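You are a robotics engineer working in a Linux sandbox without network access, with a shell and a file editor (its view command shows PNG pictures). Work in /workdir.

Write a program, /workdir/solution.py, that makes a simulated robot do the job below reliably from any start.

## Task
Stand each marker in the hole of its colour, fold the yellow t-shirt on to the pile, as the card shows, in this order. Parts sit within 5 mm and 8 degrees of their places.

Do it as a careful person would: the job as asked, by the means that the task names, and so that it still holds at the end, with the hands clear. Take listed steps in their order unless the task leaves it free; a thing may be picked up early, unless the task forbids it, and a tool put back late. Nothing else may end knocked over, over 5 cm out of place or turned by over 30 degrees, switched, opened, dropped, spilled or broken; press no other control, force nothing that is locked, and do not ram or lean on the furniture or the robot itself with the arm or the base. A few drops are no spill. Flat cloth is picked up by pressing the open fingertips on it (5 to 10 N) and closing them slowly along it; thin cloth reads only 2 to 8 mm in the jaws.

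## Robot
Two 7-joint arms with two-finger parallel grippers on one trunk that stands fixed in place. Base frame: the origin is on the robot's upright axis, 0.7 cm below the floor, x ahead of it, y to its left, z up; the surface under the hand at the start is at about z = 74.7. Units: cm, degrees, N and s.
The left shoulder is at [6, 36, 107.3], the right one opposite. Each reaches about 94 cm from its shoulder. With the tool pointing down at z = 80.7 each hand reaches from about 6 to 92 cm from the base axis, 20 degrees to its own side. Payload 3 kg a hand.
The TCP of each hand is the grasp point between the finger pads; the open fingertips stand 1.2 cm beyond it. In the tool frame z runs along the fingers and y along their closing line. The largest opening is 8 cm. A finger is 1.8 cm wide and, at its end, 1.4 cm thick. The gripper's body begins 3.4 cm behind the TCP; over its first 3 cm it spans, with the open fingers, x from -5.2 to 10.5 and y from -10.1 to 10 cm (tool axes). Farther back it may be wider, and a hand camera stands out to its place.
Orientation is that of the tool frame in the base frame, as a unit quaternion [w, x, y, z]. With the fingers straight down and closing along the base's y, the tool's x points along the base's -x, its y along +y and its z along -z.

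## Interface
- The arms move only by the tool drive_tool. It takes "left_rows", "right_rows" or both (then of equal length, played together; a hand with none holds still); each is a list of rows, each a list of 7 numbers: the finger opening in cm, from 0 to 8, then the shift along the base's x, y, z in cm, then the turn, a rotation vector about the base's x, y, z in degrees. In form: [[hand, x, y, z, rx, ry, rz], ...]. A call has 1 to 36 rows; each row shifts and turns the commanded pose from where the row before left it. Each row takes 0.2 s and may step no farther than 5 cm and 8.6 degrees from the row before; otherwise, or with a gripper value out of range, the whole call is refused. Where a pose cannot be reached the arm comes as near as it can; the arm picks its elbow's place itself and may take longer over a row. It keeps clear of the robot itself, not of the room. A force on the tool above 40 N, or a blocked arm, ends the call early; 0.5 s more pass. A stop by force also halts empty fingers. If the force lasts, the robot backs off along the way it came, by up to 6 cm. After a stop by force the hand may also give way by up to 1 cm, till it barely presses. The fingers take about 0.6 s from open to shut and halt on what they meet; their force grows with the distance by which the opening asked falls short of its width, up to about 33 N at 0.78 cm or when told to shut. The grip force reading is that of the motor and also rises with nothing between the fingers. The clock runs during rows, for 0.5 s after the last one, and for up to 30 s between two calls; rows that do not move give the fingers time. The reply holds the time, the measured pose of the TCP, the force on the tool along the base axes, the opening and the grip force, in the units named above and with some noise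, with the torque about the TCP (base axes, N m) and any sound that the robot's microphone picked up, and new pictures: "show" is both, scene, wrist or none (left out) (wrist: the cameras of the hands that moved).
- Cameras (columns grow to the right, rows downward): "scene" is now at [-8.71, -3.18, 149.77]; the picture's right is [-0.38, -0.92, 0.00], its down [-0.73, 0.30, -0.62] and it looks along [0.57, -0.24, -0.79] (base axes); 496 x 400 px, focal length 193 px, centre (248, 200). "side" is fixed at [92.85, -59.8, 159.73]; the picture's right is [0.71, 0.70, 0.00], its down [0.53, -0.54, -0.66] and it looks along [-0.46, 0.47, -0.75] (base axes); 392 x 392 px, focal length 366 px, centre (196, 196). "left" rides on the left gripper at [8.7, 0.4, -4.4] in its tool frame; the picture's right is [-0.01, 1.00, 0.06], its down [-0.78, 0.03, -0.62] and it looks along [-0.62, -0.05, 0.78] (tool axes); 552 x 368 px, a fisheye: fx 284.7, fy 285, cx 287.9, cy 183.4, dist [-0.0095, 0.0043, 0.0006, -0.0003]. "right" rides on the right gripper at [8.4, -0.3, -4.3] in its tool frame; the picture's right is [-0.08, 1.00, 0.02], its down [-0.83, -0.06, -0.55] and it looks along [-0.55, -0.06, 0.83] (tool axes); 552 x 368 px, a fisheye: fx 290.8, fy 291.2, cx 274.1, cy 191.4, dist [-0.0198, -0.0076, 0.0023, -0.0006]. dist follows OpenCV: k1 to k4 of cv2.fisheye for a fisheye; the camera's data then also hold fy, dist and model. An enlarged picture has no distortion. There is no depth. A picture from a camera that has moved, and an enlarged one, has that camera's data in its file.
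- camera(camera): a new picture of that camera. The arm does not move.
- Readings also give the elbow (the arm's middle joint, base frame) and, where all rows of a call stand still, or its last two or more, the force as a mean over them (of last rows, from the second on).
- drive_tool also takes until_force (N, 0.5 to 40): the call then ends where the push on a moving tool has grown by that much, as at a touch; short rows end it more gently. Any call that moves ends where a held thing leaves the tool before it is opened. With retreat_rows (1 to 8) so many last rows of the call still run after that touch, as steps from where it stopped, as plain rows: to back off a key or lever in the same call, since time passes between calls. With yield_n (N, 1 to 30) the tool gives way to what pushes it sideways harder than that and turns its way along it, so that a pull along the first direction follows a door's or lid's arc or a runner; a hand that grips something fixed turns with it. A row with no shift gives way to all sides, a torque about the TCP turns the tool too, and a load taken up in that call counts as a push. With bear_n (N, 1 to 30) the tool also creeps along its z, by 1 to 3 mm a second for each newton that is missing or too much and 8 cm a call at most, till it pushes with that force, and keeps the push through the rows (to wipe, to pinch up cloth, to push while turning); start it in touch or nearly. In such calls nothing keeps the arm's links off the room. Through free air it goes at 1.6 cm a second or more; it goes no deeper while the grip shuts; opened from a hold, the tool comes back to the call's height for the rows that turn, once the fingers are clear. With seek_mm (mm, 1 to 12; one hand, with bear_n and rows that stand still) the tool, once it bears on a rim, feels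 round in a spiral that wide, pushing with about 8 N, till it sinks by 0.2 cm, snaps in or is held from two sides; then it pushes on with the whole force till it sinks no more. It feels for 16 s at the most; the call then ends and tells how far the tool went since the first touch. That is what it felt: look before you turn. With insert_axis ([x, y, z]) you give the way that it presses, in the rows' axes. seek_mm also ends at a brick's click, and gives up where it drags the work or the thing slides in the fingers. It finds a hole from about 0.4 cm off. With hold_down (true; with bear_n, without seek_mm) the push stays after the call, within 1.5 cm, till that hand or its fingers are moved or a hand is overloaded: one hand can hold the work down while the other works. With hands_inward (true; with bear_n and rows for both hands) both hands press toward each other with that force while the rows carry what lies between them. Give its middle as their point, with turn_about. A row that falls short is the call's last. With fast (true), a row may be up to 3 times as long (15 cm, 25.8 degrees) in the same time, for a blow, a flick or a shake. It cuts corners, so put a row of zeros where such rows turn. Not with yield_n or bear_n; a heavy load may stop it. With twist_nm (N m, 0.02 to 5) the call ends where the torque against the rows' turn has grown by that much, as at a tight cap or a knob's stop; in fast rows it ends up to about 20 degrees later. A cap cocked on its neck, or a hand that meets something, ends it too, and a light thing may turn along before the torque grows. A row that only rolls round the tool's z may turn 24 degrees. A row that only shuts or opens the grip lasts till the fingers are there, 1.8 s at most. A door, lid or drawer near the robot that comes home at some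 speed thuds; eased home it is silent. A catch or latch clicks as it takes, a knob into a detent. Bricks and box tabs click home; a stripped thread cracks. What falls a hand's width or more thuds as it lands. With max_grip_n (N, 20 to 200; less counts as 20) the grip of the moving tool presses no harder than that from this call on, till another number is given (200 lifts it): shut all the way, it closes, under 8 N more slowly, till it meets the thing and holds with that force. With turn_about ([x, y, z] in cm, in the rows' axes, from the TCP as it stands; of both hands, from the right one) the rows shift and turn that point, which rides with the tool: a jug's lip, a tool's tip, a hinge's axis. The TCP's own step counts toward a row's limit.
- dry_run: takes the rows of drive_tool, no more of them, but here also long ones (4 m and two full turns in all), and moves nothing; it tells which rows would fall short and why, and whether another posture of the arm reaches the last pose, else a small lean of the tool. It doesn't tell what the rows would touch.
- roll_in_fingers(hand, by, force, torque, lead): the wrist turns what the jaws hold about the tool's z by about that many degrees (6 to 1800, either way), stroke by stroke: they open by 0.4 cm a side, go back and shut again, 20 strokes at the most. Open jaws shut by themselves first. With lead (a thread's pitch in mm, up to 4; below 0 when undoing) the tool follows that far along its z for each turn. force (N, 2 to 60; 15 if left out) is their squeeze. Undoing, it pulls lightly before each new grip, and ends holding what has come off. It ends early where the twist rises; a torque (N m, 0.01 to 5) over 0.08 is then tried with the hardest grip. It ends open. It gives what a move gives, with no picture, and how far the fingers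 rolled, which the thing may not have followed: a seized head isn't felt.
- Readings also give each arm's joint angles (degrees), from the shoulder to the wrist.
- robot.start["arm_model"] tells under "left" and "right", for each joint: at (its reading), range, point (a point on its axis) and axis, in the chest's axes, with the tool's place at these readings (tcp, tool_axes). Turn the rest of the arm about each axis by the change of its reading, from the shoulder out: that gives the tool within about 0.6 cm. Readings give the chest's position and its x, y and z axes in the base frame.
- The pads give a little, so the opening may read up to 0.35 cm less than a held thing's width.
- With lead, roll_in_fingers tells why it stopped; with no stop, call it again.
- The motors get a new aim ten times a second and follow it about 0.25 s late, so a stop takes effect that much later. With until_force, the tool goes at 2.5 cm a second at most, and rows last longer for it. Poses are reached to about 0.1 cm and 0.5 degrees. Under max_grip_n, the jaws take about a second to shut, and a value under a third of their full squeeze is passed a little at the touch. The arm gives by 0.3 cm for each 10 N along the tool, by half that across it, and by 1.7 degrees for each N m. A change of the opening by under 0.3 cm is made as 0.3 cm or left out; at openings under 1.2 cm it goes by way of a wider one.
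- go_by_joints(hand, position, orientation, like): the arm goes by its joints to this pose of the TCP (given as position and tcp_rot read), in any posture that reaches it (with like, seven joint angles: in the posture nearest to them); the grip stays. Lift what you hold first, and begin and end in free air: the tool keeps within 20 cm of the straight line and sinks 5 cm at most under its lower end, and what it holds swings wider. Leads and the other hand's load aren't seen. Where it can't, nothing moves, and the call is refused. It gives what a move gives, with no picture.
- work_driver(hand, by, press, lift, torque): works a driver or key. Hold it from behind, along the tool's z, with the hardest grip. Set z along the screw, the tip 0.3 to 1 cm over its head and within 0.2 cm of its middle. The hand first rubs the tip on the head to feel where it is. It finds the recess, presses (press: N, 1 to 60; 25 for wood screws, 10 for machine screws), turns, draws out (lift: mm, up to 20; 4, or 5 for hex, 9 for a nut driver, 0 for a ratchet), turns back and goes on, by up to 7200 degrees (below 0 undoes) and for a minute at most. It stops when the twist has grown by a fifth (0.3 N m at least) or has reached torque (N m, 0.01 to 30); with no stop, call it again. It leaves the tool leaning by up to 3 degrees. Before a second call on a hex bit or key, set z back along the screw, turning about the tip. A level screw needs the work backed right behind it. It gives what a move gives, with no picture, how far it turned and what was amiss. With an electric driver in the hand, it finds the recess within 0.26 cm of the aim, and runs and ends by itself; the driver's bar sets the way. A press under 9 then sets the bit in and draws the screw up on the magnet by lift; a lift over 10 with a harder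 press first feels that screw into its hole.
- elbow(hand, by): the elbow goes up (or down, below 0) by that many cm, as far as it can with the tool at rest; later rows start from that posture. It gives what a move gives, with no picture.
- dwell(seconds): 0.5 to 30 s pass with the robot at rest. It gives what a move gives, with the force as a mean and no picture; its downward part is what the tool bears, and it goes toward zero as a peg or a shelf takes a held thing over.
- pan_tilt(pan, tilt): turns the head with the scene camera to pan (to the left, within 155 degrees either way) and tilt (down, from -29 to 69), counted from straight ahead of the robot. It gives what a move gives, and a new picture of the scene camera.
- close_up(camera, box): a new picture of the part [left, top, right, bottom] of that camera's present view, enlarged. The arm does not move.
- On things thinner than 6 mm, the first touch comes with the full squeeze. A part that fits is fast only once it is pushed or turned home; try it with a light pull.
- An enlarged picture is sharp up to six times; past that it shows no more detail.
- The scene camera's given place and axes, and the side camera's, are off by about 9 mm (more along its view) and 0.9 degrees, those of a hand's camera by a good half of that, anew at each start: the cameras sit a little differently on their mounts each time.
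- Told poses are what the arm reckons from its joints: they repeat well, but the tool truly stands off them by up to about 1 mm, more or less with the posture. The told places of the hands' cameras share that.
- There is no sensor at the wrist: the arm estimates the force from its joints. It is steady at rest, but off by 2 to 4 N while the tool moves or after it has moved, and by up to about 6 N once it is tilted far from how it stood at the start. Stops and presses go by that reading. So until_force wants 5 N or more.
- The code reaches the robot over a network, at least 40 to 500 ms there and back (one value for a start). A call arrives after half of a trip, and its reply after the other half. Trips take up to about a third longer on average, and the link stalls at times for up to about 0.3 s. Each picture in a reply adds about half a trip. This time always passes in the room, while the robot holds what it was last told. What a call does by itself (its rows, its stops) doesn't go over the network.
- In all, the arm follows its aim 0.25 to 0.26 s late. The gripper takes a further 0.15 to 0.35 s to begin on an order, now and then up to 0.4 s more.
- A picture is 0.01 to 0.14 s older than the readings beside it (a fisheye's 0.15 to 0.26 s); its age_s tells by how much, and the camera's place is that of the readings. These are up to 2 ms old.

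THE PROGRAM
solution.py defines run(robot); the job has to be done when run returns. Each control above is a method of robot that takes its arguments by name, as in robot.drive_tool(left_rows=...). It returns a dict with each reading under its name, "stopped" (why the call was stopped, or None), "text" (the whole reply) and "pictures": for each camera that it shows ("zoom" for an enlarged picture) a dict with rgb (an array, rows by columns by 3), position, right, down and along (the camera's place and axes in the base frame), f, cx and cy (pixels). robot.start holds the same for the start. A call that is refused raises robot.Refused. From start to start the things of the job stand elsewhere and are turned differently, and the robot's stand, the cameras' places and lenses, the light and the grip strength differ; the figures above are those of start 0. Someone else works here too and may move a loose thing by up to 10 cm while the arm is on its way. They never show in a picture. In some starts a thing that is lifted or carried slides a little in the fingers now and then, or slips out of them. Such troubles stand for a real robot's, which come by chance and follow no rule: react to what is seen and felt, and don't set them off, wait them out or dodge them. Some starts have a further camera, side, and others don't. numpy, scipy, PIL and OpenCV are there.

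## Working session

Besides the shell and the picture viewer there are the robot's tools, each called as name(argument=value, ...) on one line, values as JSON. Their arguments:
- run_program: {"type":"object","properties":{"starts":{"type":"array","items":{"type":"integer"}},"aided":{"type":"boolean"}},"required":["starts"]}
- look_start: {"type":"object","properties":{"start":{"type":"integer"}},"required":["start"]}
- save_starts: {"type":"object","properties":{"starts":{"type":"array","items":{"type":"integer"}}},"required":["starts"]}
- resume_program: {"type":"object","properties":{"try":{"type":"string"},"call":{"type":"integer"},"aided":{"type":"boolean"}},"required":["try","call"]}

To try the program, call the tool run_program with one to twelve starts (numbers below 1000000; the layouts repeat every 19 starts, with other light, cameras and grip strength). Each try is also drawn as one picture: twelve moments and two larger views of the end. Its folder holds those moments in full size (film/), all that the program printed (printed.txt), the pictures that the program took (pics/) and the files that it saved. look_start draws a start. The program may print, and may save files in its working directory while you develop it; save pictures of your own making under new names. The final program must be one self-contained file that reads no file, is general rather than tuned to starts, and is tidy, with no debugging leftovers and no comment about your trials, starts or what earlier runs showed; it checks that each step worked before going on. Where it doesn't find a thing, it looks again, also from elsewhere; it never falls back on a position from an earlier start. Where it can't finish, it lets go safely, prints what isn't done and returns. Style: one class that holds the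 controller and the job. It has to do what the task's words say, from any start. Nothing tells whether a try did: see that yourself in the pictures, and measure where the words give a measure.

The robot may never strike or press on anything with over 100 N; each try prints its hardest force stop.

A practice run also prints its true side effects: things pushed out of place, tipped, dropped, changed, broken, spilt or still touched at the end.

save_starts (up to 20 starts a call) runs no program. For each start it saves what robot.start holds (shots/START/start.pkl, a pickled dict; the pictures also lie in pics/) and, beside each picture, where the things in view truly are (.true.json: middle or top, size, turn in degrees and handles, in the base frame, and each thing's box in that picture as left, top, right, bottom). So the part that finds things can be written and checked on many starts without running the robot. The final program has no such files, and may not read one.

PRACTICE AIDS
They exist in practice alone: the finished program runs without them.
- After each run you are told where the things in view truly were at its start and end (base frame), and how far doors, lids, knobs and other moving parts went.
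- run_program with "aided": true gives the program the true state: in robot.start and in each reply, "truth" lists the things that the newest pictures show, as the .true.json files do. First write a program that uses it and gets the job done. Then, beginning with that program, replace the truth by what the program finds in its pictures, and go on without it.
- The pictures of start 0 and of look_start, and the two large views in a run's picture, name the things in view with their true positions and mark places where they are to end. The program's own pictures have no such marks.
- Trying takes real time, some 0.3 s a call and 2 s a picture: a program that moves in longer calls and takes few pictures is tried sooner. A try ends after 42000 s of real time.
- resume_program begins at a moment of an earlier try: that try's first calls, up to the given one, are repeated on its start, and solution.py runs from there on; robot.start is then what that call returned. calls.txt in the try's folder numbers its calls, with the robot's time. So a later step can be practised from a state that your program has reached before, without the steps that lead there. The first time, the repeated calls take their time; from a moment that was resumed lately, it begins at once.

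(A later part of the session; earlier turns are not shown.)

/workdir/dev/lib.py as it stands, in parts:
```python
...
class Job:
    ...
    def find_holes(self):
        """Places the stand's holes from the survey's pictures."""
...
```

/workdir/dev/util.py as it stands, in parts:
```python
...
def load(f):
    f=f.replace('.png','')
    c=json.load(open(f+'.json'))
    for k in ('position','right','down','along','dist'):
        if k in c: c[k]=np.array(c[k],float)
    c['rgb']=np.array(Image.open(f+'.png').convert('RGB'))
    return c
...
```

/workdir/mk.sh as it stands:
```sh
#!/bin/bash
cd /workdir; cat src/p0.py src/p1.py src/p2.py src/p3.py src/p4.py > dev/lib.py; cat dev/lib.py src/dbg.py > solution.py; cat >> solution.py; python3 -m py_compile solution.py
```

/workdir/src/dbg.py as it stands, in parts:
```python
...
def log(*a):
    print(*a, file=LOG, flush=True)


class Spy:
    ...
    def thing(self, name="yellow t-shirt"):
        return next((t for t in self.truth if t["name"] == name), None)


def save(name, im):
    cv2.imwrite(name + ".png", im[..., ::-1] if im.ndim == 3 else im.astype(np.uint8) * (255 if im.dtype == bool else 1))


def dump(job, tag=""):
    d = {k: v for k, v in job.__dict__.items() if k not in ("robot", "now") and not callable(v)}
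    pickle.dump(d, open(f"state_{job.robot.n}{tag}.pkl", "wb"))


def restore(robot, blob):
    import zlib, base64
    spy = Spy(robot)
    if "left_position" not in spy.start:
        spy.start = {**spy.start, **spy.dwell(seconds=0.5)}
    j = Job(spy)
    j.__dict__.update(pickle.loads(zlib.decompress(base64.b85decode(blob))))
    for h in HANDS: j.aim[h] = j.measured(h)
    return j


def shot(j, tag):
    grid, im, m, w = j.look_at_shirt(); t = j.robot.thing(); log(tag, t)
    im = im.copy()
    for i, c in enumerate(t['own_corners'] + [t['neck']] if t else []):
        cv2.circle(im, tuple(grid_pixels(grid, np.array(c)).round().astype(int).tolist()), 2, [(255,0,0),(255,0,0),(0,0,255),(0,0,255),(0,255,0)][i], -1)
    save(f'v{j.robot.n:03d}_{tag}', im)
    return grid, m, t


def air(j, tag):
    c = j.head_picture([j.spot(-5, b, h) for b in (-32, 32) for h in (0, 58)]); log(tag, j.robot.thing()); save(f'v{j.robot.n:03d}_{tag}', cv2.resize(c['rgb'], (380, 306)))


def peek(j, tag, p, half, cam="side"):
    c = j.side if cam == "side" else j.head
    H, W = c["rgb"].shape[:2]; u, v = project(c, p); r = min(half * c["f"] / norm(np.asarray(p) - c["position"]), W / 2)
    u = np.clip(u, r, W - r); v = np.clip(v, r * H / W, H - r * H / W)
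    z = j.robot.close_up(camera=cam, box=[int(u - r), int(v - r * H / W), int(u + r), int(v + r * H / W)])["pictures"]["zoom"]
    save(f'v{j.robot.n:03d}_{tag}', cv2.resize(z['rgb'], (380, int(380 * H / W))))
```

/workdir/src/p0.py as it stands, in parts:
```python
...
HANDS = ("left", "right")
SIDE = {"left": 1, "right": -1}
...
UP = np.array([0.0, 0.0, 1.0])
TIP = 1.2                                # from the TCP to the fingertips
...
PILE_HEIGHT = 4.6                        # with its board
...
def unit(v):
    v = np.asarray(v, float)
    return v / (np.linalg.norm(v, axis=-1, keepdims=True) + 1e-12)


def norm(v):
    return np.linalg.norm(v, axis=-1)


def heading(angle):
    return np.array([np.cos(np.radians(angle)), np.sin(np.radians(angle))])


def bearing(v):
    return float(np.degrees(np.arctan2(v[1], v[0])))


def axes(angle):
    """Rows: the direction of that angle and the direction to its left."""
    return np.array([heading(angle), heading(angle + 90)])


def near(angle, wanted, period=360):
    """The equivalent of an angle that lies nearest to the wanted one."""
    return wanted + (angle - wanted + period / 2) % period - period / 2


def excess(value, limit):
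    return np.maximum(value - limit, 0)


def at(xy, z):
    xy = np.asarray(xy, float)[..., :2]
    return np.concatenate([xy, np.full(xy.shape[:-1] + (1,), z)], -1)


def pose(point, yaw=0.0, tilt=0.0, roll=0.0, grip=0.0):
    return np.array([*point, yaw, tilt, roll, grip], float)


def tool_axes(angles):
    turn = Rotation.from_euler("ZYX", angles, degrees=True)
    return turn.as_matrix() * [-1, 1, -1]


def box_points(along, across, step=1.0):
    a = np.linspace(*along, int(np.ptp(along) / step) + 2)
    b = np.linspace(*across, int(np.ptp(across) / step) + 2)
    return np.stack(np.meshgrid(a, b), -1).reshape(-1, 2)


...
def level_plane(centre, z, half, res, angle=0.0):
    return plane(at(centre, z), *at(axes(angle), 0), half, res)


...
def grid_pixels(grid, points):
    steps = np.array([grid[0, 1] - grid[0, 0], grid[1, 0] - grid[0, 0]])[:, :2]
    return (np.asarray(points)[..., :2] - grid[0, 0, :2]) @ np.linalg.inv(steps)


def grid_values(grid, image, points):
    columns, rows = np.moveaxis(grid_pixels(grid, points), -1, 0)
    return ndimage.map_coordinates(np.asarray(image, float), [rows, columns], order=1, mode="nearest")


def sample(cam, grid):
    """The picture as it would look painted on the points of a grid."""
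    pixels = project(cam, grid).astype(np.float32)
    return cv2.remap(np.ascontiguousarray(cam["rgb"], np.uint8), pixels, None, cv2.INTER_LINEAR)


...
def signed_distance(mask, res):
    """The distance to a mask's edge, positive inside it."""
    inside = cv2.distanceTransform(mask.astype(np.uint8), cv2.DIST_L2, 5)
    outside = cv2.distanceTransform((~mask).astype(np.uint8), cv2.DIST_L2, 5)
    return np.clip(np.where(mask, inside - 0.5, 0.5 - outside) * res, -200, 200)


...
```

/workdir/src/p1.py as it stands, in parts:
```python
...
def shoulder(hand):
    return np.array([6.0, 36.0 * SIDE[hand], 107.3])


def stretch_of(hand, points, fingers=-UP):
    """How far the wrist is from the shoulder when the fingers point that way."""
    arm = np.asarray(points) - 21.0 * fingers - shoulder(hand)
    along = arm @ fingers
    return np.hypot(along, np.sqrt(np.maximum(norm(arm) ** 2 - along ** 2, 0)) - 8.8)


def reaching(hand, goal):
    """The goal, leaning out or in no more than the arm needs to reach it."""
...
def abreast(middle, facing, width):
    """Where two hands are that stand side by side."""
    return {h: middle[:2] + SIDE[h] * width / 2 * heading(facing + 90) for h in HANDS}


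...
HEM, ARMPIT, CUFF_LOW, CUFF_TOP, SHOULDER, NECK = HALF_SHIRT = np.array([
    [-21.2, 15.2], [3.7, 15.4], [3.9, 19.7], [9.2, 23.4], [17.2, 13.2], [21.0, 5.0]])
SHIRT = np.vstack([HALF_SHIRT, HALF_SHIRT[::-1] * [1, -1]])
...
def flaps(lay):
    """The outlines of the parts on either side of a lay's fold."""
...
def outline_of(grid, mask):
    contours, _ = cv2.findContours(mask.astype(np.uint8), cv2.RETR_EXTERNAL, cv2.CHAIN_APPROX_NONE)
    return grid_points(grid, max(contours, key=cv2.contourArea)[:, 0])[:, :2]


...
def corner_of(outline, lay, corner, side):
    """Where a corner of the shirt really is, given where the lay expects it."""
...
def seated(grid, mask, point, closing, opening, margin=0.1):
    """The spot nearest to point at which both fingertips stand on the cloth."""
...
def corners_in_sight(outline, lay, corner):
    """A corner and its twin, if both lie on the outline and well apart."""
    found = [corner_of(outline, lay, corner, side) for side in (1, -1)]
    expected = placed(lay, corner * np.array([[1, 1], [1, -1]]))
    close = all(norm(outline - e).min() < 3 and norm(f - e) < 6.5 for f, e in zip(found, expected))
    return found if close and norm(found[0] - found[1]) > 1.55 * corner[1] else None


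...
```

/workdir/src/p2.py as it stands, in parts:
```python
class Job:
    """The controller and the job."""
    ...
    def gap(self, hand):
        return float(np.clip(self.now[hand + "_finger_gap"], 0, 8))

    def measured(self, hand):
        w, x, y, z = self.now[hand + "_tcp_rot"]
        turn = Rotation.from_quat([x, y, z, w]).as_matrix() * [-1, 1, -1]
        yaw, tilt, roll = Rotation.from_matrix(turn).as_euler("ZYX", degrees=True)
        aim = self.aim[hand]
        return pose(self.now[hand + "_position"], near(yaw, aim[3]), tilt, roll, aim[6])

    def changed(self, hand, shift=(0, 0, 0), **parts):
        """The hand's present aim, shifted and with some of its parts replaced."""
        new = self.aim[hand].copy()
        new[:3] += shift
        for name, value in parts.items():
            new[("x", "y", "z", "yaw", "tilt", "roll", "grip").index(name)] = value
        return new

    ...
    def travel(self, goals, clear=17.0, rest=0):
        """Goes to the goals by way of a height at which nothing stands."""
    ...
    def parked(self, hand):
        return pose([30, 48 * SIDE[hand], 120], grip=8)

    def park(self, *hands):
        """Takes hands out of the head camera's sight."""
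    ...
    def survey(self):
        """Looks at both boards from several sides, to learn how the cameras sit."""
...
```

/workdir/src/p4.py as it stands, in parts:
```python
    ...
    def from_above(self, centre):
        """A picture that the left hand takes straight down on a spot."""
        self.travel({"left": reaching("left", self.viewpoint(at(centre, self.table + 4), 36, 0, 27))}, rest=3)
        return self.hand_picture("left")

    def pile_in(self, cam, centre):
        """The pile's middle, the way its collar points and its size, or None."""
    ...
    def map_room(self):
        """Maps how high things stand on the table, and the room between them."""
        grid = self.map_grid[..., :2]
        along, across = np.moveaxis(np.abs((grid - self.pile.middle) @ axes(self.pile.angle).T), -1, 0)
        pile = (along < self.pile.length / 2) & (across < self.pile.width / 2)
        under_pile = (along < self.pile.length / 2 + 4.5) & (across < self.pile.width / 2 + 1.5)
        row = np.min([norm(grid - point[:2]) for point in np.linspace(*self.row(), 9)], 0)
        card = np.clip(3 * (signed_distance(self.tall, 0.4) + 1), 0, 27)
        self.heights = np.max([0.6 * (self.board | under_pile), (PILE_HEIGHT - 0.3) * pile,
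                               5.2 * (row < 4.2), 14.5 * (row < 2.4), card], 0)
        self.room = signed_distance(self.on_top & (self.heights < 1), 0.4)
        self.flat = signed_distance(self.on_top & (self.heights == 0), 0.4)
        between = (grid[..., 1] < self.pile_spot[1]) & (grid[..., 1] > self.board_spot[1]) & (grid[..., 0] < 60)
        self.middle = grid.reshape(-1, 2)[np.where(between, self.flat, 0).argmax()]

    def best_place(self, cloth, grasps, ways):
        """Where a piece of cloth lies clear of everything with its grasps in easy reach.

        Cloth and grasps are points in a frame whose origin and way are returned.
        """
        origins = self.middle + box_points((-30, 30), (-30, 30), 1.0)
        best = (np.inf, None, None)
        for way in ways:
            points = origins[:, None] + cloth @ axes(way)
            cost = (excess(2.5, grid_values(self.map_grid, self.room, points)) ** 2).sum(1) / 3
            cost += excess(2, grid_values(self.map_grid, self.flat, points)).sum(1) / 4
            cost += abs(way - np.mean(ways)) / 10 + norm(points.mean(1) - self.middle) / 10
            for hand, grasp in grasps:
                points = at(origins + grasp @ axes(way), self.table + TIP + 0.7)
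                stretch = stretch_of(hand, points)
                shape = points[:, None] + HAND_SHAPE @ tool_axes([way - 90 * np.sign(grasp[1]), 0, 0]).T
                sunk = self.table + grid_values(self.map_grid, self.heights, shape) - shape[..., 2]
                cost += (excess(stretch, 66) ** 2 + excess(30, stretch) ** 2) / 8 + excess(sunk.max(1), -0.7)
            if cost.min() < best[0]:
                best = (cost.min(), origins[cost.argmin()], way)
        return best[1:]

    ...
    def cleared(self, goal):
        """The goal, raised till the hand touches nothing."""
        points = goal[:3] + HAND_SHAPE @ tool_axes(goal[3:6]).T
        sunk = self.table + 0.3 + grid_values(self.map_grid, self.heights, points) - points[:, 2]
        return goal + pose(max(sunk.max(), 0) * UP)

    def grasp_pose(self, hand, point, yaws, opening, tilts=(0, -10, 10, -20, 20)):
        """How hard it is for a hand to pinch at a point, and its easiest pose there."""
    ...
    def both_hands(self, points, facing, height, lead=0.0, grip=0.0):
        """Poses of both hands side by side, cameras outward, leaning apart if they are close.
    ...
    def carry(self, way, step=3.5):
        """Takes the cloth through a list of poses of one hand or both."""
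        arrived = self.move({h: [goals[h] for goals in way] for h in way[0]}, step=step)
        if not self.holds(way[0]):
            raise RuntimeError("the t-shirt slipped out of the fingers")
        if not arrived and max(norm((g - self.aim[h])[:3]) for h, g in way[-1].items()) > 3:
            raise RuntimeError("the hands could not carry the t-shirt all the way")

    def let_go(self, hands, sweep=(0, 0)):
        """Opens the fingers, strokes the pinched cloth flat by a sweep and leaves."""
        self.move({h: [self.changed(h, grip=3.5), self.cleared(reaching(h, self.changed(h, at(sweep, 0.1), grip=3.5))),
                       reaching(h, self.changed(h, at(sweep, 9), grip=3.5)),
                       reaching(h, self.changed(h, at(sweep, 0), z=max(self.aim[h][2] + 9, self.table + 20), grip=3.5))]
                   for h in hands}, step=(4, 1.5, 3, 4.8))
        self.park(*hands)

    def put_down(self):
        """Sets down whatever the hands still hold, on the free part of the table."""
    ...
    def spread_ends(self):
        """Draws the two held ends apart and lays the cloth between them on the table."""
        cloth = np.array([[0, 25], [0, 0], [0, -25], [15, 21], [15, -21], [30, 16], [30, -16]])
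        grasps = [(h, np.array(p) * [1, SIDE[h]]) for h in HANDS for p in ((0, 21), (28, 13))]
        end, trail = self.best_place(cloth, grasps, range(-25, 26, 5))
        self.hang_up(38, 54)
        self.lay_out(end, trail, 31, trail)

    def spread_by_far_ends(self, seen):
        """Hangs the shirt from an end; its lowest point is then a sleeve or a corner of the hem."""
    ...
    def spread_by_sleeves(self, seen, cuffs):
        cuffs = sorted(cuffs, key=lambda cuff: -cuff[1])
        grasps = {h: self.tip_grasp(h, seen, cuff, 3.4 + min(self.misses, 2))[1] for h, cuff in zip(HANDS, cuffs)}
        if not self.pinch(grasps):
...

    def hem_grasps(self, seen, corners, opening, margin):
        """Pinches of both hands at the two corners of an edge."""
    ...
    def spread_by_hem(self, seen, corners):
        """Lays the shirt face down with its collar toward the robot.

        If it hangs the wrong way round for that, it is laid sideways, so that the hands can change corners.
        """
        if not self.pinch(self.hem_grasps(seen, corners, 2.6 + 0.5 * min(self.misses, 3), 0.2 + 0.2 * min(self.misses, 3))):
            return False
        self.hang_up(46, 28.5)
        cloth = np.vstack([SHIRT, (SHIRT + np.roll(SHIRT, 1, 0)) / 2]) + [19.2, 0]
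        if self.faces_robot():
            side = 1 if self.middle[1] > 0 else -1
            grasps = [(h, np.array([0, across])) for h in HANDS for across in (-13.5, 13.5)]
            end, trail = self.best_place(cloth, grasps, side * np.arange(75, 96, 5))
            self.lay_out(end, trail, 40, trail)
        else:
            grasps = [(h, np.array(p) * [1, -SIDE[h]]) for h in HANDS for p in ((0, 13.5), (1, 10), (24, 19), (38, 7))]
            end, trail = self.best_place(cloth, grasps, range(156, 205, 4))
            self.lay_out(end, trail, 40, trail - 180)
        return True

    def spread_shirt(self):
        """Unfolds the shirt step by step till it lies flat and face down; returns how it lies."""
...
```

```bash
cd /workdir && ./mk.sh <<'E'
def run(robot): pass
E
cd dev && sed -i "s#^runs=.*#runs=['../runs/008_start11','../runs/008_start16']+sorted(glob.glob('../runs/009*'))#" t5.py && time python3 t5.py
```

```text
_start11 (array([57.1, 19.2]), array([-18.4,  22.5,  18.6])) [45.2  1.1] -85 [37 55 37 57] [65.8 -7.8] 180 [59 60 36 36 54 54 30 24] [4.1 7. ]
_start16 (array([57.7, 59.1]), array([-25.3,  21.9,  18.1])) [56.4  1.7] 95 [64 44 67 44] [76.1 -8.2] 192 [66 67 45 47 66 65 43 30] [2.6 6.8]
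9_start0 (array([45.6, 28.1]), array([-18.4,  21.9,  18.2])) [47.9 11.5] -85 [31 52 47 66] [67.6 -3.3] 184 [58 59 35 35 58 57 34 27] [2.9 7.1]
_start12 (array([58.3, 20.9]), array([14. , 21.8, 18.2])) [54.   6.7] -85 [39 60 46 67] [73.7 -8.1] 192 [64 65 43 46 64 63 41 28] [ 4.7 10.2]
_start13 (array([51.7, 38.6]), array([26.6, 21.8, 18.4])) [47.6 14.4] -85 [29 51 49 67] [68.2 -1.3] 180 [59 59 35 32 58 58 34 30] [3.5 7.5]
_start17 (array([57.1, 57.8]), array([-22.4,  21.9,  18.3])) [57.5  0. ] 85 [67 44 66 46] [74.2 11.8] 168 [64 63 41 27 66 68 46 49] [4.7 8.1]
9_start3 (array([57.7, 29.1]), array([-17.4,  21.8,  18.4])) [ 47.7 -11.7] -85 [49 64 30 53] [71.3 -2.8] 180 [62 63 38 35 60 60 36 31] [5.4 8. ]
9_start4 (array([60.4, 35.2]), array([-15.3,  21.7,  18.1])) [47.2 13.5] -85 [30 51 48 66] [68.8 -2.2] 180 [60 60 36 33 58 58 34 30] [3.2 7.1]
9_start6 (array([65.3, 50.2]), array([15.9, 22.8, 19. ])) [56.4 -5.1] 85 [69 47 62 41] [75.   7.7] 172 [65 64 41 29 66 67 44 44] [3.5 8.2]
9_start9 (array([64.2, 28.5]), array([-14. ,  21.7,  18. ])) [52.4  9.1] -85 [36 57 47 68] [74.  -5.6] 180 [66 66 42 38 62 62 38 31] [1.6 4.4]
real	0m36.527s
user	0m40.126s
sys	0m1.432s
```

View /workdir/tmp/a.png

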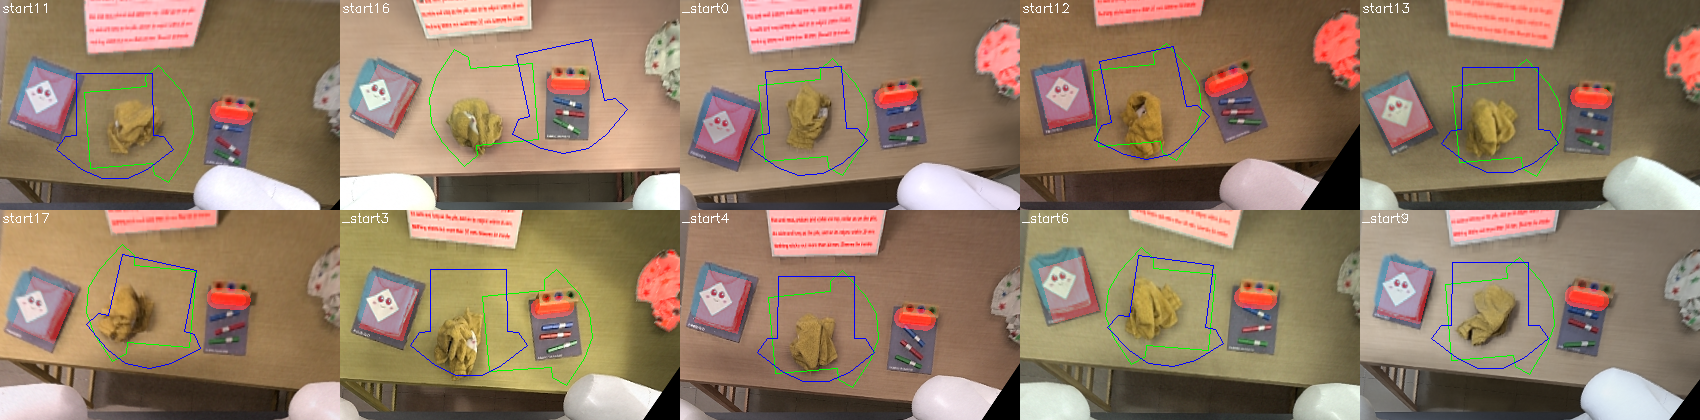

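```bash
cd /workdir && python3 - <<'E'
import re
p=open('src/p4.py').read()
p=p.replace("""        cloth = np.vstack([SHIRT, (SHIRT + np.roll(SHIRT, 1, 0)) / 2]) + [19.2, 0]
""","""        cloth = np.vstack([SHIRT, (SHIRT + np.roll(SHIRT, 1, 0)) / 2, box_points((-14, 14), (-8, 8), 9)]) + [19.2, 0]
""")
p=p.replace("""        cloth = np.array([[0, 25], [0, 0], [0, -25], [15, 21], [15, -21], [30, 16], [30, -16]])
""","""        cloth = np.vstack([np.linspace((along, -half), (along, half), 6) for along, half in ((0, 25), (15, 21), (30, 16))])
""")
p=p.replace("origins = self.middle + box_points((-30, 30), (-30, 30), 1.0)\n        best = (np.inf, None, None)\n        for way in ways:\n",
"best = (np.inf, None, None)\n        for way in ways:\n            origins = self.middle - cloth.mean(0) @ axes(way) + box_points((-14, 14), (-14, 14), 1.0)\n")
open('src/p4.py','w').write(p)
E
cat > src/p5.py <<'E'

    # -------------------------------------------------------------- folding

    def fold_over(self, hand, grasp, end, top, low, sweep):
        """Pinches the cloth and carries it to end in an arc of the height top."""
        if not self.pinch({hand: grasp}):
            return False
        start, way = grasp[:2], []
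        for part, rise in ((0.08, 0.3), (0.28, 0.8), (0.5, 1), (0.72, 0.8), (0.92, 0.3), (1, 0)):
            point = at(start + part * (end - start), self.table + max(TIP + rise * top, low * min(1, 2 * part)))
            way.append({hand: self.cleared(reaching(hand, pose(point, grasp[3], (1 - part) * grasp[4])))})
        self.carry(way, step=3)
        self.let_go([hand], sweep * unit(end - start))
        return True

    def half_width(self, along):
        """How far from the shirt's middle line its sides are folded; the hem end is kept narrower."""
        return self.pile.width / 2 - 0.3 - 0.035 * along

    def fold_sleeve(self, hand, seen, lay, first):
        """Folds a side in by the lower corner of its cuff, which takes the side seam along."""
        frame = axes(lay[2] - 180) * [[1], [SIDE[hand]]]
        corner = corner_of(seen.outline, lay, CUFF_LOW, -SIDE[hand])
        opening, options = 2.8 + 0.5 * self.misses, []
        for turn in (0, -25, 25, -50, 50, 90):
            closing = bearing(frame[1]) + turn
            point = seated(seen.grid, seen.mask, corner + [-1.4, -1.2] @ frame, closing, opening, 0.2 * self.misses)
            cost, grasp = self.grasp_pose(hand, point, (closing - 90, closing + 90), opening)
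            options.append((cost + abs(turn) / 8, grasp))
        grasp = min(options, key=lambda option: option[0])[1]
        along, out = (grasp[:2] - lay[:2]) @ frame.T
        flap = out - self.half_width(along)
        end = lay[:2] + [along - 0.07 * flap, out - 2 * flap + 0.8] @ frame
        return self.fold_over(hand, grasp, end, 0.8 * flap, 2.8 if first else 3.8, 3)

    def fold_hem_corner(self, hand, seen, lay, corner):
        """Brings in the hem end of a side that the sleeve left behind."""
        frame = axes(lay[2] - 180) * [[1], [SIDE[hand]]]
        side, wanted = HEM[1] * lay[3], self.half_width(corner[0])
        flap = side - corner[1]
        out = corner[1] - (1.0 if flap < 3 else flap - 1.4)
        point = seated(seen.grid, seen.mask, lay[:2] + [corner[0] - 2.5, out] @ frame, lay[2], 2.8, 0.2 * self.misses)
        grasp = self.grasp_pose(hand, point, (lay[2] + 90 * SIDE[hand], lay[2] - 90 * SIDE[hand]), 2.8)[1]
        end = lay[:2] + [-HEM[0] * lay[3] - 3.8, 2 * wanted - side + 1.6] @ frame
        return self.fold_over(hand, grasp, end, 3.5 if flap < 3 else 2.0, 2.4, 2)

    def fold_sides(self, seen, lay):
        """Folds both sides to the back, till the shirt is a strip as wide as the pile."""
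        for hand in HANDS:
            frame = axes(lay[2] - 180) * [[1], [SIDE[hand]]]
            self.misses = pulls = 0
            for _ in range(5):
                edge = (seen.outline - lay[:2]) @ frame.T
                hem = edge[edge[:, 0] > 12]
                corner = hem[(hem @ [0.5, 1]).argmax()]
                if edge[edge[:, 0] < 0, 1].max() > 16:
                    held = self.fold_sleeve(hand, seen, lay, hand == HANDS[0])
                elif corner[1] > self.half_width(corner[0]) + 1.0 + 0.5 * pulls and pulls < 2:
                    held = self.fold_hem_corner(hand, seen, lay, corner)
                    pulls += held
                else:
                    break
                self.misses = 0 if held else self.misses + 1
                seen = self.look_at_shirt(0.8)
        return seen

    def fold_hem_up(self, seen, facing):
        """Lays the strip's hem on its collar with both hands."""
        for misses in range(3):
            strip = box_around(seen.outline, facing)
            if strip.width > self.pile.width + 7 or strip.length < 36:
                raise RuntimeError("the sides of the t-shirt are not folded in")
            grasps = self.hem_grasps(seen, end_corners(seen.outline, strip.angle), 3.6 + 0.5 * misses, 0.4 + 0.3 * misses)
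            if self.pinch(grasps):
                break
            seen = self.look_at_shirt(0.8)
        else:
            raise RuntimeError("the hem could not be pinched")
        frame = axes(strip.angle)
        start = {h: (g[:2] - strip.middle) @ frame.T for h, g in grasps.items()}
        half = (start["left"][1] - start["right"][1]) / 2
        fold = self.pile.length - 2.0 - strip.length / 2
        end = {h: np.array([2 * fold - start[h][0] + 1.0, SIDE[h] * half]) for h in HANDS}
        self.carry([self.both_hands({h: strip.middle + (start[h] + part * (end[h] - start[h])) @ frame for h in HANDS},
                                    strip.angle, height) for part, height in ((0.03, 3), (0.35, 13.5), (0.65, 13.5), (1, 4))], step=4)
        self.let_go(HANDS, -3 * frame[0])
        return strip.angle

    # ---------------------------------------------------------- on the pile

    def laying(self, middle, width):
        """The hands' way, as (points, height, lead), that turns the hanging packet over on to a pile at middle."""
        end = 3.0 - self.pile.length / 2
        return [(abreast(middle + (end + along) * heading(self.pile.angle), self.pile.angle, width), PILE_HEIGHT + height, lead)
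                for along, height, lead in ((21, 26, 10), (21, 22.5, 10), (16.5, 18.5, 12), (5, 8, 18), (0, 3.0, 18))]

    def handy_pile_place(self, packet):
        """The nearest place for the pile at which both hands reach over it."""
        shifts = box_points((-16, 8), (-30, 0), 1.0)
        shifts = np.vstack([[0, 0], shifts[norm(shifts) > 3]])
        cost = 3.0 * (norm(shifts) > 0) + norm(shifts) / 8
        points, height, _ = self.laying(self.pile.middle, 16)[0]
        point = at(points["right"], self.table + height)
        fingers = at(np.sin(np.radians(32)) * unit((point - shoulder("right"))[:2]), -np.cos(np.radians(32)))
        cost += excess(stretch_of("right", point + at(shifts, 0), fingers), 68)
        board = self.pile.middle + shifts[:, None] + box_points((-15.5, 13.5), (-11, 11), 4) @ axes(self.pile.angle)
        along, across = np.moveaxis(np.abs((board - packet.middle) @ axes(packet.angle).T), -1, 0)
        apart = np.maximum(along - packet.length / 2, across - packet.width / 2).min(1)
        free = grid_values(self.map_grid, signed_distance(self.on_top & ~self.tall, 0.4), board).min(1)
        cost += (norm(shifts) > 0) * (3 * excess(3, apart) + 3 * excess(1, free))
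        return self.pile.middle + shifts[cost.argmin()]

    def slide_pile(self, middle, angle):
        """Draws the pile along by the tab of its board."""
        def on_tab(centre, way):
            point = centre - (self.pile.length / 2 + 3.0) * heading(way)
            return pose(at(point, self.table + TIP + 0.5), way, -16, grip=8)

        start, end = on_tab(self.pile.middle, self.pile.angle), on_tab(middle, angle)
        if self.travel({"left": start + pose(UP)}):
            self.move({"left": start - pose(0.8 * UP)}, step=0.3, until_force=8)
            self.move({"left": self.aim["left"]}, rest=4, bear_n=14)
            end[2] = self.aim["left"][2]
            self.move({"left": end}, step=1.0, rest=1, bear_n=14)
            self.move({"left": self.changed("left", at(-2 * heading(angle), 6))}, step=1.5)
        self.pile_spot = middle

    def take_packet(self, facing):
        """Pinches the two corners of the packet's fold and lifts it till it hangs."""
        for misses in range(3):
            seen = self.look_at_shirt(1.5)
            packet = box_around(seen.outline, facing)
            if packet.length > self.pile.length + 7 or packet.width > self.pile.width + 7:
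                raise RuntimeError("the t-shirt is not folded in half")
            frame = axes(packet.angle)
            points = {h: c + [-1.0 - 0.5 * misses, -1.3 * SIDE[h]] @ frame
                      for h, c in end_corners(seen.outline, packet.angle).items()}
            if self.pinch(self.both_hands(points, packet.angle, TIP + 0.6, -10, 4.4)):
                self.carry([self.both_hands({h: p - back * frame[0] for h, p in points.items()}, packet.angle, height, lead)
                            for back, height, lead in ((0.5, 4, -10), (6, 16, 0), (6, PILE_HEIGHT + 27, 0))], step=3)
                return norm(points["left"] - points["right"]) + 0.5
        raise RuntimeError("the folded t-shirt could not be pinched")

    def lay_on_pile(self, width):
        self.carry([self.both_hands(points, self.pile.angle, height, lead)
                    for points, height, lead in self.laying(self.pile.middle, width)], step=2.5)
        self.let_go(HANDS, -2.5 * heading(self.pile.angle))

    def fold_shirt(self):
        self.look_at_pile()
        home = self.pile
        self.park()
        seen, lay = self.spread_shirt()
        facing = self.fold_hem_up(self.fold_sides(seen, lay), near(lay[2] - 180, 0))
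        packet = box_around(self.look_at_shirt(1.5).outline, facing)
        self.look_at_pile()
        home, place = self.pile, self.handy_pile_place(packet)
        moved = norm(place - home.middle) > 1
        if moved:
            self.slide_pile(place, home.angle)
            self.look_at_pile()
        self.park()
        self.lay_on_pile(self.take_packet(facing))
        if moved:
            self.slide_pile(home.middle, home.angle)
        self.park()
E
cat >> src/p1.py <<'E'


def box_around(outline, facing):
    """The rectangle whose sides run along an outline's, turned by about facing."""
    def sides(angle):
        along, across = (outline @ axes(angle).T).T
        inner = np.abs(along - (along.min() + along.max()) / 2) < 0.34 * np.ptp(along)
        return along, across[inner & (across > across.mean())], across[inner & (across < across.mean())]

    angle = min(facing + np.arange(-25, 25, 0.5),
                key=lambda a: sum(np.abs(side - np.median(side)).mean() for side in sides(a)[1:]))
    along, left, right = sides(angle)
    middle = np.array([along.min() + along.max(), np.median(left) + np.median(right)]) / 2
    return SimpleNamespace(middle=middle @ axes(angle), angle=angle, length=np.ptp(along),
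                           width=np.median(left) - np.median(right))


def end_corners(outline, facing):
    """The corners of an outline's far end, by the hand on whose side they lie."""
    scores = {h: outline @ ([1, SIDE[h]] @ axes(facing)) for h in HANDS}
    return {h: outline[score > score.max() - 0.3].mean(0) for h, score in scores.items()}
E
python3 - <<'E'
p=open('/workdir/src/dbg.py').read()
p=p[:p.index('def restore')]+'''def restore(robot, blob):
    import zlib, base64
    spy = Spy(robot)
    if "left_position" not in spy.start:
        spy.start = {**spy.start, **spy.dwell(seconds=0.5)}
    j = Dbg(spy)
    j.__dict__.update(pickle.loads(zlib.decompress(base64.b85decode(blob))))
    for h in HANDS: j.aim[h] = j.measured(h)
    return j


_fit = fit_lay
def fit_lay(outline, folded):
    r = _fit(outline, folded); log("fit", folded, r[0], round(r[1], 3)); return r


_box = box_around
def box_around(outline, facing):
    r = _box(outline, facing); log("box", r.middle, np.array([r.angle, r.length, r.width])); return r


class Dbg(Job):
    def look_at_shirt(self, height=0.5):
        s = Job.look_at_shirt(self, height); t = self.robot.thing(); tag = sys._getframe(1).f_code.co_name
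        log("seen", tag, round(s.area), s.face_up, t)
        im = sample(self.last, s.grid)
        for i, c in enumerate(t.get('own_corners', []) + [t['neck']] if t and 'neck' in t else []):
            cv2.circle(im, tuple(grid_pixels(s.grid, np.array(c)).round().astype(int).tolist()), 2, [(255,0,0),(255,0,0),(0,0,255),(0,0,255),(0,255,0)][i], -1)
        for p in grid_pixels(s.grid, s.outline[::5]).round().astype(int): im[p[1], p[0]] = 255
        self.im, self.imgrid, self.imname = im, s.grid, f'v{self.robot.n:03d}_{tag}'
        save(self.imname, im); dump(self)
        return s

    def head_picture(self, points):
        self.last = Job.head_picture(self, points); return self.last

    def faces_robot(self):
        r = Job.faces_robot(self); log("faces_robot", r); save(f'v{self.robot.n:03d}_hang', cv2.resize(self.last['rgb'], (380, 306))); return r

    def pinch(self, grasps, **k):
        r = Job.pinch(self, grasps, **k); log("pinch", r, grasps, [self.gap(h) for h in grasps])
        for g in grasps.values():
            a, b = grid_pixels(self.imgrid, g[:2] + np.outer([-.5, .5], g[6] * heading(g[3] + 90))).round().astype(int).tolist()
            cv2.line(self.im, a, b, (0, 255, 255) if r else (255, 0, 255), 2)
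        save(self.imname, self.im)
        return r

    def look_at_pile(self):
        Job.look_at_pile(self); log("pile", self.pile, "middle", self.middle)

    def top(self, tag="top"):
        cam = self.from_above(self.pile_spot); g = level_plane(self.pile_spot, self.table + 6, (19, 19), .1, self.pile.angle)
        im = sample(cam, g); log(tag, self.robot.thing())
        c = self.pile_spot + np.array([[1, 1], [1, -1], [-1, -1], [-1, 1]]) * [self.pile.length / 2, self.pile.width / 2] @ axes(self.pile.angle)
        cv2.polylines(im, [grid_pixels(g, c).round().astype(np.int32)], True, (255, 0, 0), 1)
        save(f'v{self.robot.n:03d}_{tag}', im); self.park()


def guarded(j, f):
    import traceback
    try: f()
    except Exception as e:
        log(traceback.format_exc()); print("EXC", repr(e))
'''
p=p.replace('''if k not in ("robot", "now") and''','''if k not in ("robot", "now", "views", "im", "imgrid", "last") and''')
open('/workdir/src/dbg.py','w').write(p)
E
sed -i 's#src/p4.py >#src/p4.py src/p5.py >#' mk.sh
./mk.sh <<'E'
def run(robot):
    import os; log(os.getcwd())
    j=Dbg(Spy(robot)); j.survey(); j.find_holes()
    guarded(j, j.fold_shirt); j.put_down(); j.top()
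E
cat > dev/t6.py <<'E'
from util import *; from lib import *; import time,pickle
np.set_printoptions(precision=1,suppress=True)
class Fake:
    class Refused(Exception): pass
    def __init__(s,j): s.j=j
for f in sorted(glob.glob('../tmp/job_*.pkl')):
    j=Job.__new__(Job); j.__dict__.update(pickle.load(open(f,'rb')))
    j.pile=j.pile_in(j.views['left'][0],j.pile_spot); j.pile_spot=j.pile.middle; j.map_room()
    j.misses=0; j.dropped_at=None; j.chance=np.random.default_rng(0)
    j.aim={h:j.parked(h) for h in HANDS}; j.now={'stopped':None}; j.gap=lambda h:.4
    worst=[]
    def move(ways,**k):
        for h,w in ways.items():
            w=np.atleast_2d(w); j.aim[h]=w[-1].copy()
            worst.append(max(int(np.degrees(np.arccos(-tool_axes(p[3:6])[2,2]))) for p in w))
        return True
    j.move=move; j.park=lambda *hs:[j.aim.update({h:j.parked(h)}) for h in hs or HANDS]
    def seen_of(polys):
        g=level_plane(j.middle,j.table,(38,38),.2); m=np.zeros(g.shape[:2],np.uint8)
        for p in polys: cv2.fillPoly(m,[grid_pixels(g,p).round().astype(np.int32)],1)
        m=m>0; return SimpleNamespace(grid=g,mask=m,outline=outline_of(g,m),middle=g[m].mean(0)[:2],area=m.sum()*.04,face_up=False)
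    lay=np.array([*j.middle,180,1,0,99.]); s=seen_of(flaps(lay)); j.look_at_shirt=lambda *a:s
    t0=time.time(); out=[]
    def T(n): out.append(f'{n}:{max(worst)}'); worst.clear()
    j.spread_by_far_ends(s); T('ends')
    j.spread_by_sleeves(s,corners_in_sight(s.outline,lay,CUFF_TOP)); T('slv')
    for fr in (True,False):
        j.faces_robot=lambda:fr; j.spread_by_hem(s,dict(zip(HANDS[::-1],corners_in_sight(s.outline,lay,HEM)))); T('hem')
    assert j.spread_shirt()
    j.fold_sides(s,lay); T('sides'); j.fold_hem_corner('left',s,lay,np.array([20,14.])); T('corner')
    R=np.array([[1,1],[1,-1],[-1,-1],[-1,1.]])
    s=seen_of([j.middle+R*[21,9]]); j.fold_hem_up(s,0); T('up')
    s=seen_of([j.middle-[10,0]+R*[11,9]]); pl=j.handy_pile_place(box_around(s.outline,0)); out.append(pl-j.pile.middle)
    j.slide_pile(pl,j.pile.angle); j.pile.middle=pl; j.map_room(); w=j.take_packet(0); T('take'); j.lay_on_pile(w); T('lay')
    print(f[-12:],j.middle,*out,round(time.time()-t0))
E
cd dev; python3 t6.py
```

```text
/workdir/dev/t6.py:15: RuntimeWarning: invalid value encountered in arccos
  worst.append(max(int(np.degrees(np.arccos(-tool_axes(p[3:6])[2,2]))) for p in w))
Traceback (most recent call last):
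  File "/workdir/dev/t6.py", line 26, in <module>
    j.spread_by_sleeves(s,corners_in_sight(s.outline,lay,CUFF_TOP)); T('slv')
    ~~~~~~~~~~~~~~~~~~~^^^^^^^^^^^^^^^^^^^^^^^^^^^^^^^^^^^^^^^^^^^^
  File "/workdir/dev/lib.py", line 1255, in spread_by_sleeves
    self.spread_ends()
    ~~~~~~~~~~~~~~~~^^
  File "/workdir/dev/lib.py", line 1211, in spread_ends
    self.hang_up(38, 54)
    ~~~~~~~~~~~~^^^^^^^^
  File "/workdir/dev/lib.py", line 1189, in hang_up
    self.carry(way, step=4.8)
    ~~~~~~~~~~^^^^^^^^^^^^^^^
  File "/workdir/dev/lib.py", line 1141, in carry
    arrived = self.move({h: [goals[h] for goals in way] for h in way[0]}, step=step)
  File "/workdir/dev/t6.py", line 15, in move
    worst.append(max(int(np.degrees(np.arccos(-tool_axes(p[3:6])[2,2]))) for p in w))
                 ~~~^^^^^^^^^^^^^^^^^^^^^^^^^^^^^^^^^^^^^^^^^^^^^^^^^^^^^^^^^^^^^^^^
  File "/workdir/dev/t6.py", line 15, in <genexpr>
    worst.append(max(int(np.degrees(np.arccos(-tool_axes(p[3:6])[2,2]))) for p in w))
                     ~~~^^^^^^^^^^^^^^^^^^^^^^^^^^^^^^^^^^^^^^^^^^^^^^^^
ValueError: cannot convert float NaN to integer
```

```bash
cd /workdir/dev; sed -i 's/np.arccos(-tool_axes(p\[3:6\])\[2,2\])/np.arccos(np.clip(-tool_axes(p[3:6])[2,2],-1,1))/' t6.py; python3 t6.py
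```

```text
_start11.pkl [ 48.6 -18.1] ends:3 slv:2 hem:43 hem:0 sides:0 corner:9 up:34 [0. 0.] take:15 lay:20 2
_start16.pkl [47.4 14.9] ends:0 slv:0 hem:37 hem:10 sides:0 corner:0 up:30 [-10.2 -10.6] take:15 lay:42 2
9_start0.pkl [47.4 -8.7] ends:4 slv:20 hem:57 hem:0 sides:0 corner:0 up:25 [0. 0.] take:15 lay:20 2
_start12.pkl [ 59.4 -12.5] ends:3 slv:3 hem:53 hem:9 sides:0 corner:33 up:19 [0. 0.] take:15 lay:27 2
_start13.pkl [55.4 -4.6] ends:11 slv:6 hem:45 hem:0 sides:0 corner:0 up:10 [-4.5 -8.7] take:16 lay:29 1
_start17.pkl [50.6 13. ] ends:0 slv:0 hem:43 hem:19 sides:0 corner:0 up:27 [ -2.6 -13.5] take:15 lay:43 2
9_start3.pkl [50.2 -4.3] ends:7 slv:7 hem:49 hem:0 sides:0 corner:0 up:14 [0. 0.] take:15 lay:20 2
9_start4.pkl [50.6 -6.7] ends:5 slv:5 hem:47 hem:10 sides:0 corner:0 up:18 [0. 0.] take:15 lay:39 2
9_start6.pkl [59.8  6.7] ends:5 slv:5 hem:43 hem:8 sides:0 corner:0 up:16 [-11.2 -11.6] take:15 lay:47 1
9_start9.pkl [57.8 -8.1] ends:5 slv:3 hem:39 hem:10 sides:0 corner:19 up:10 [0. 0.] take:15 lay:36 1
```

```bash
cd /workdir && python3 - <<'E'
p=open('src/p4.py').read()
p=p.replace("""(grid[..., 1] > self.board_spot[1]) & (grid[..., 0] < 60)
        self.middle = grid.reshape(-1, 2)[np.where(between, self.flat, 0).argmax()]""","""(grid[..., 1] > self.board_spot[1])
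        self.middle = grid.reshape(-1, 2)[np.where(between, self.flat - 0.6 * np.abs(grid[..., 0] - 52), 0).argmax()]""")
open('src/p4.py','w').write(p)
E
./mk.sh <<'E'
def run(robot):
    import os; log(os.getcwd())
    j=Dbg(Spy(robot)); j.survey(); j.find_holes()
    guarded(j, j.fold_shirt); j.put_down(); j.top()
E
```

```text
(no output)
```

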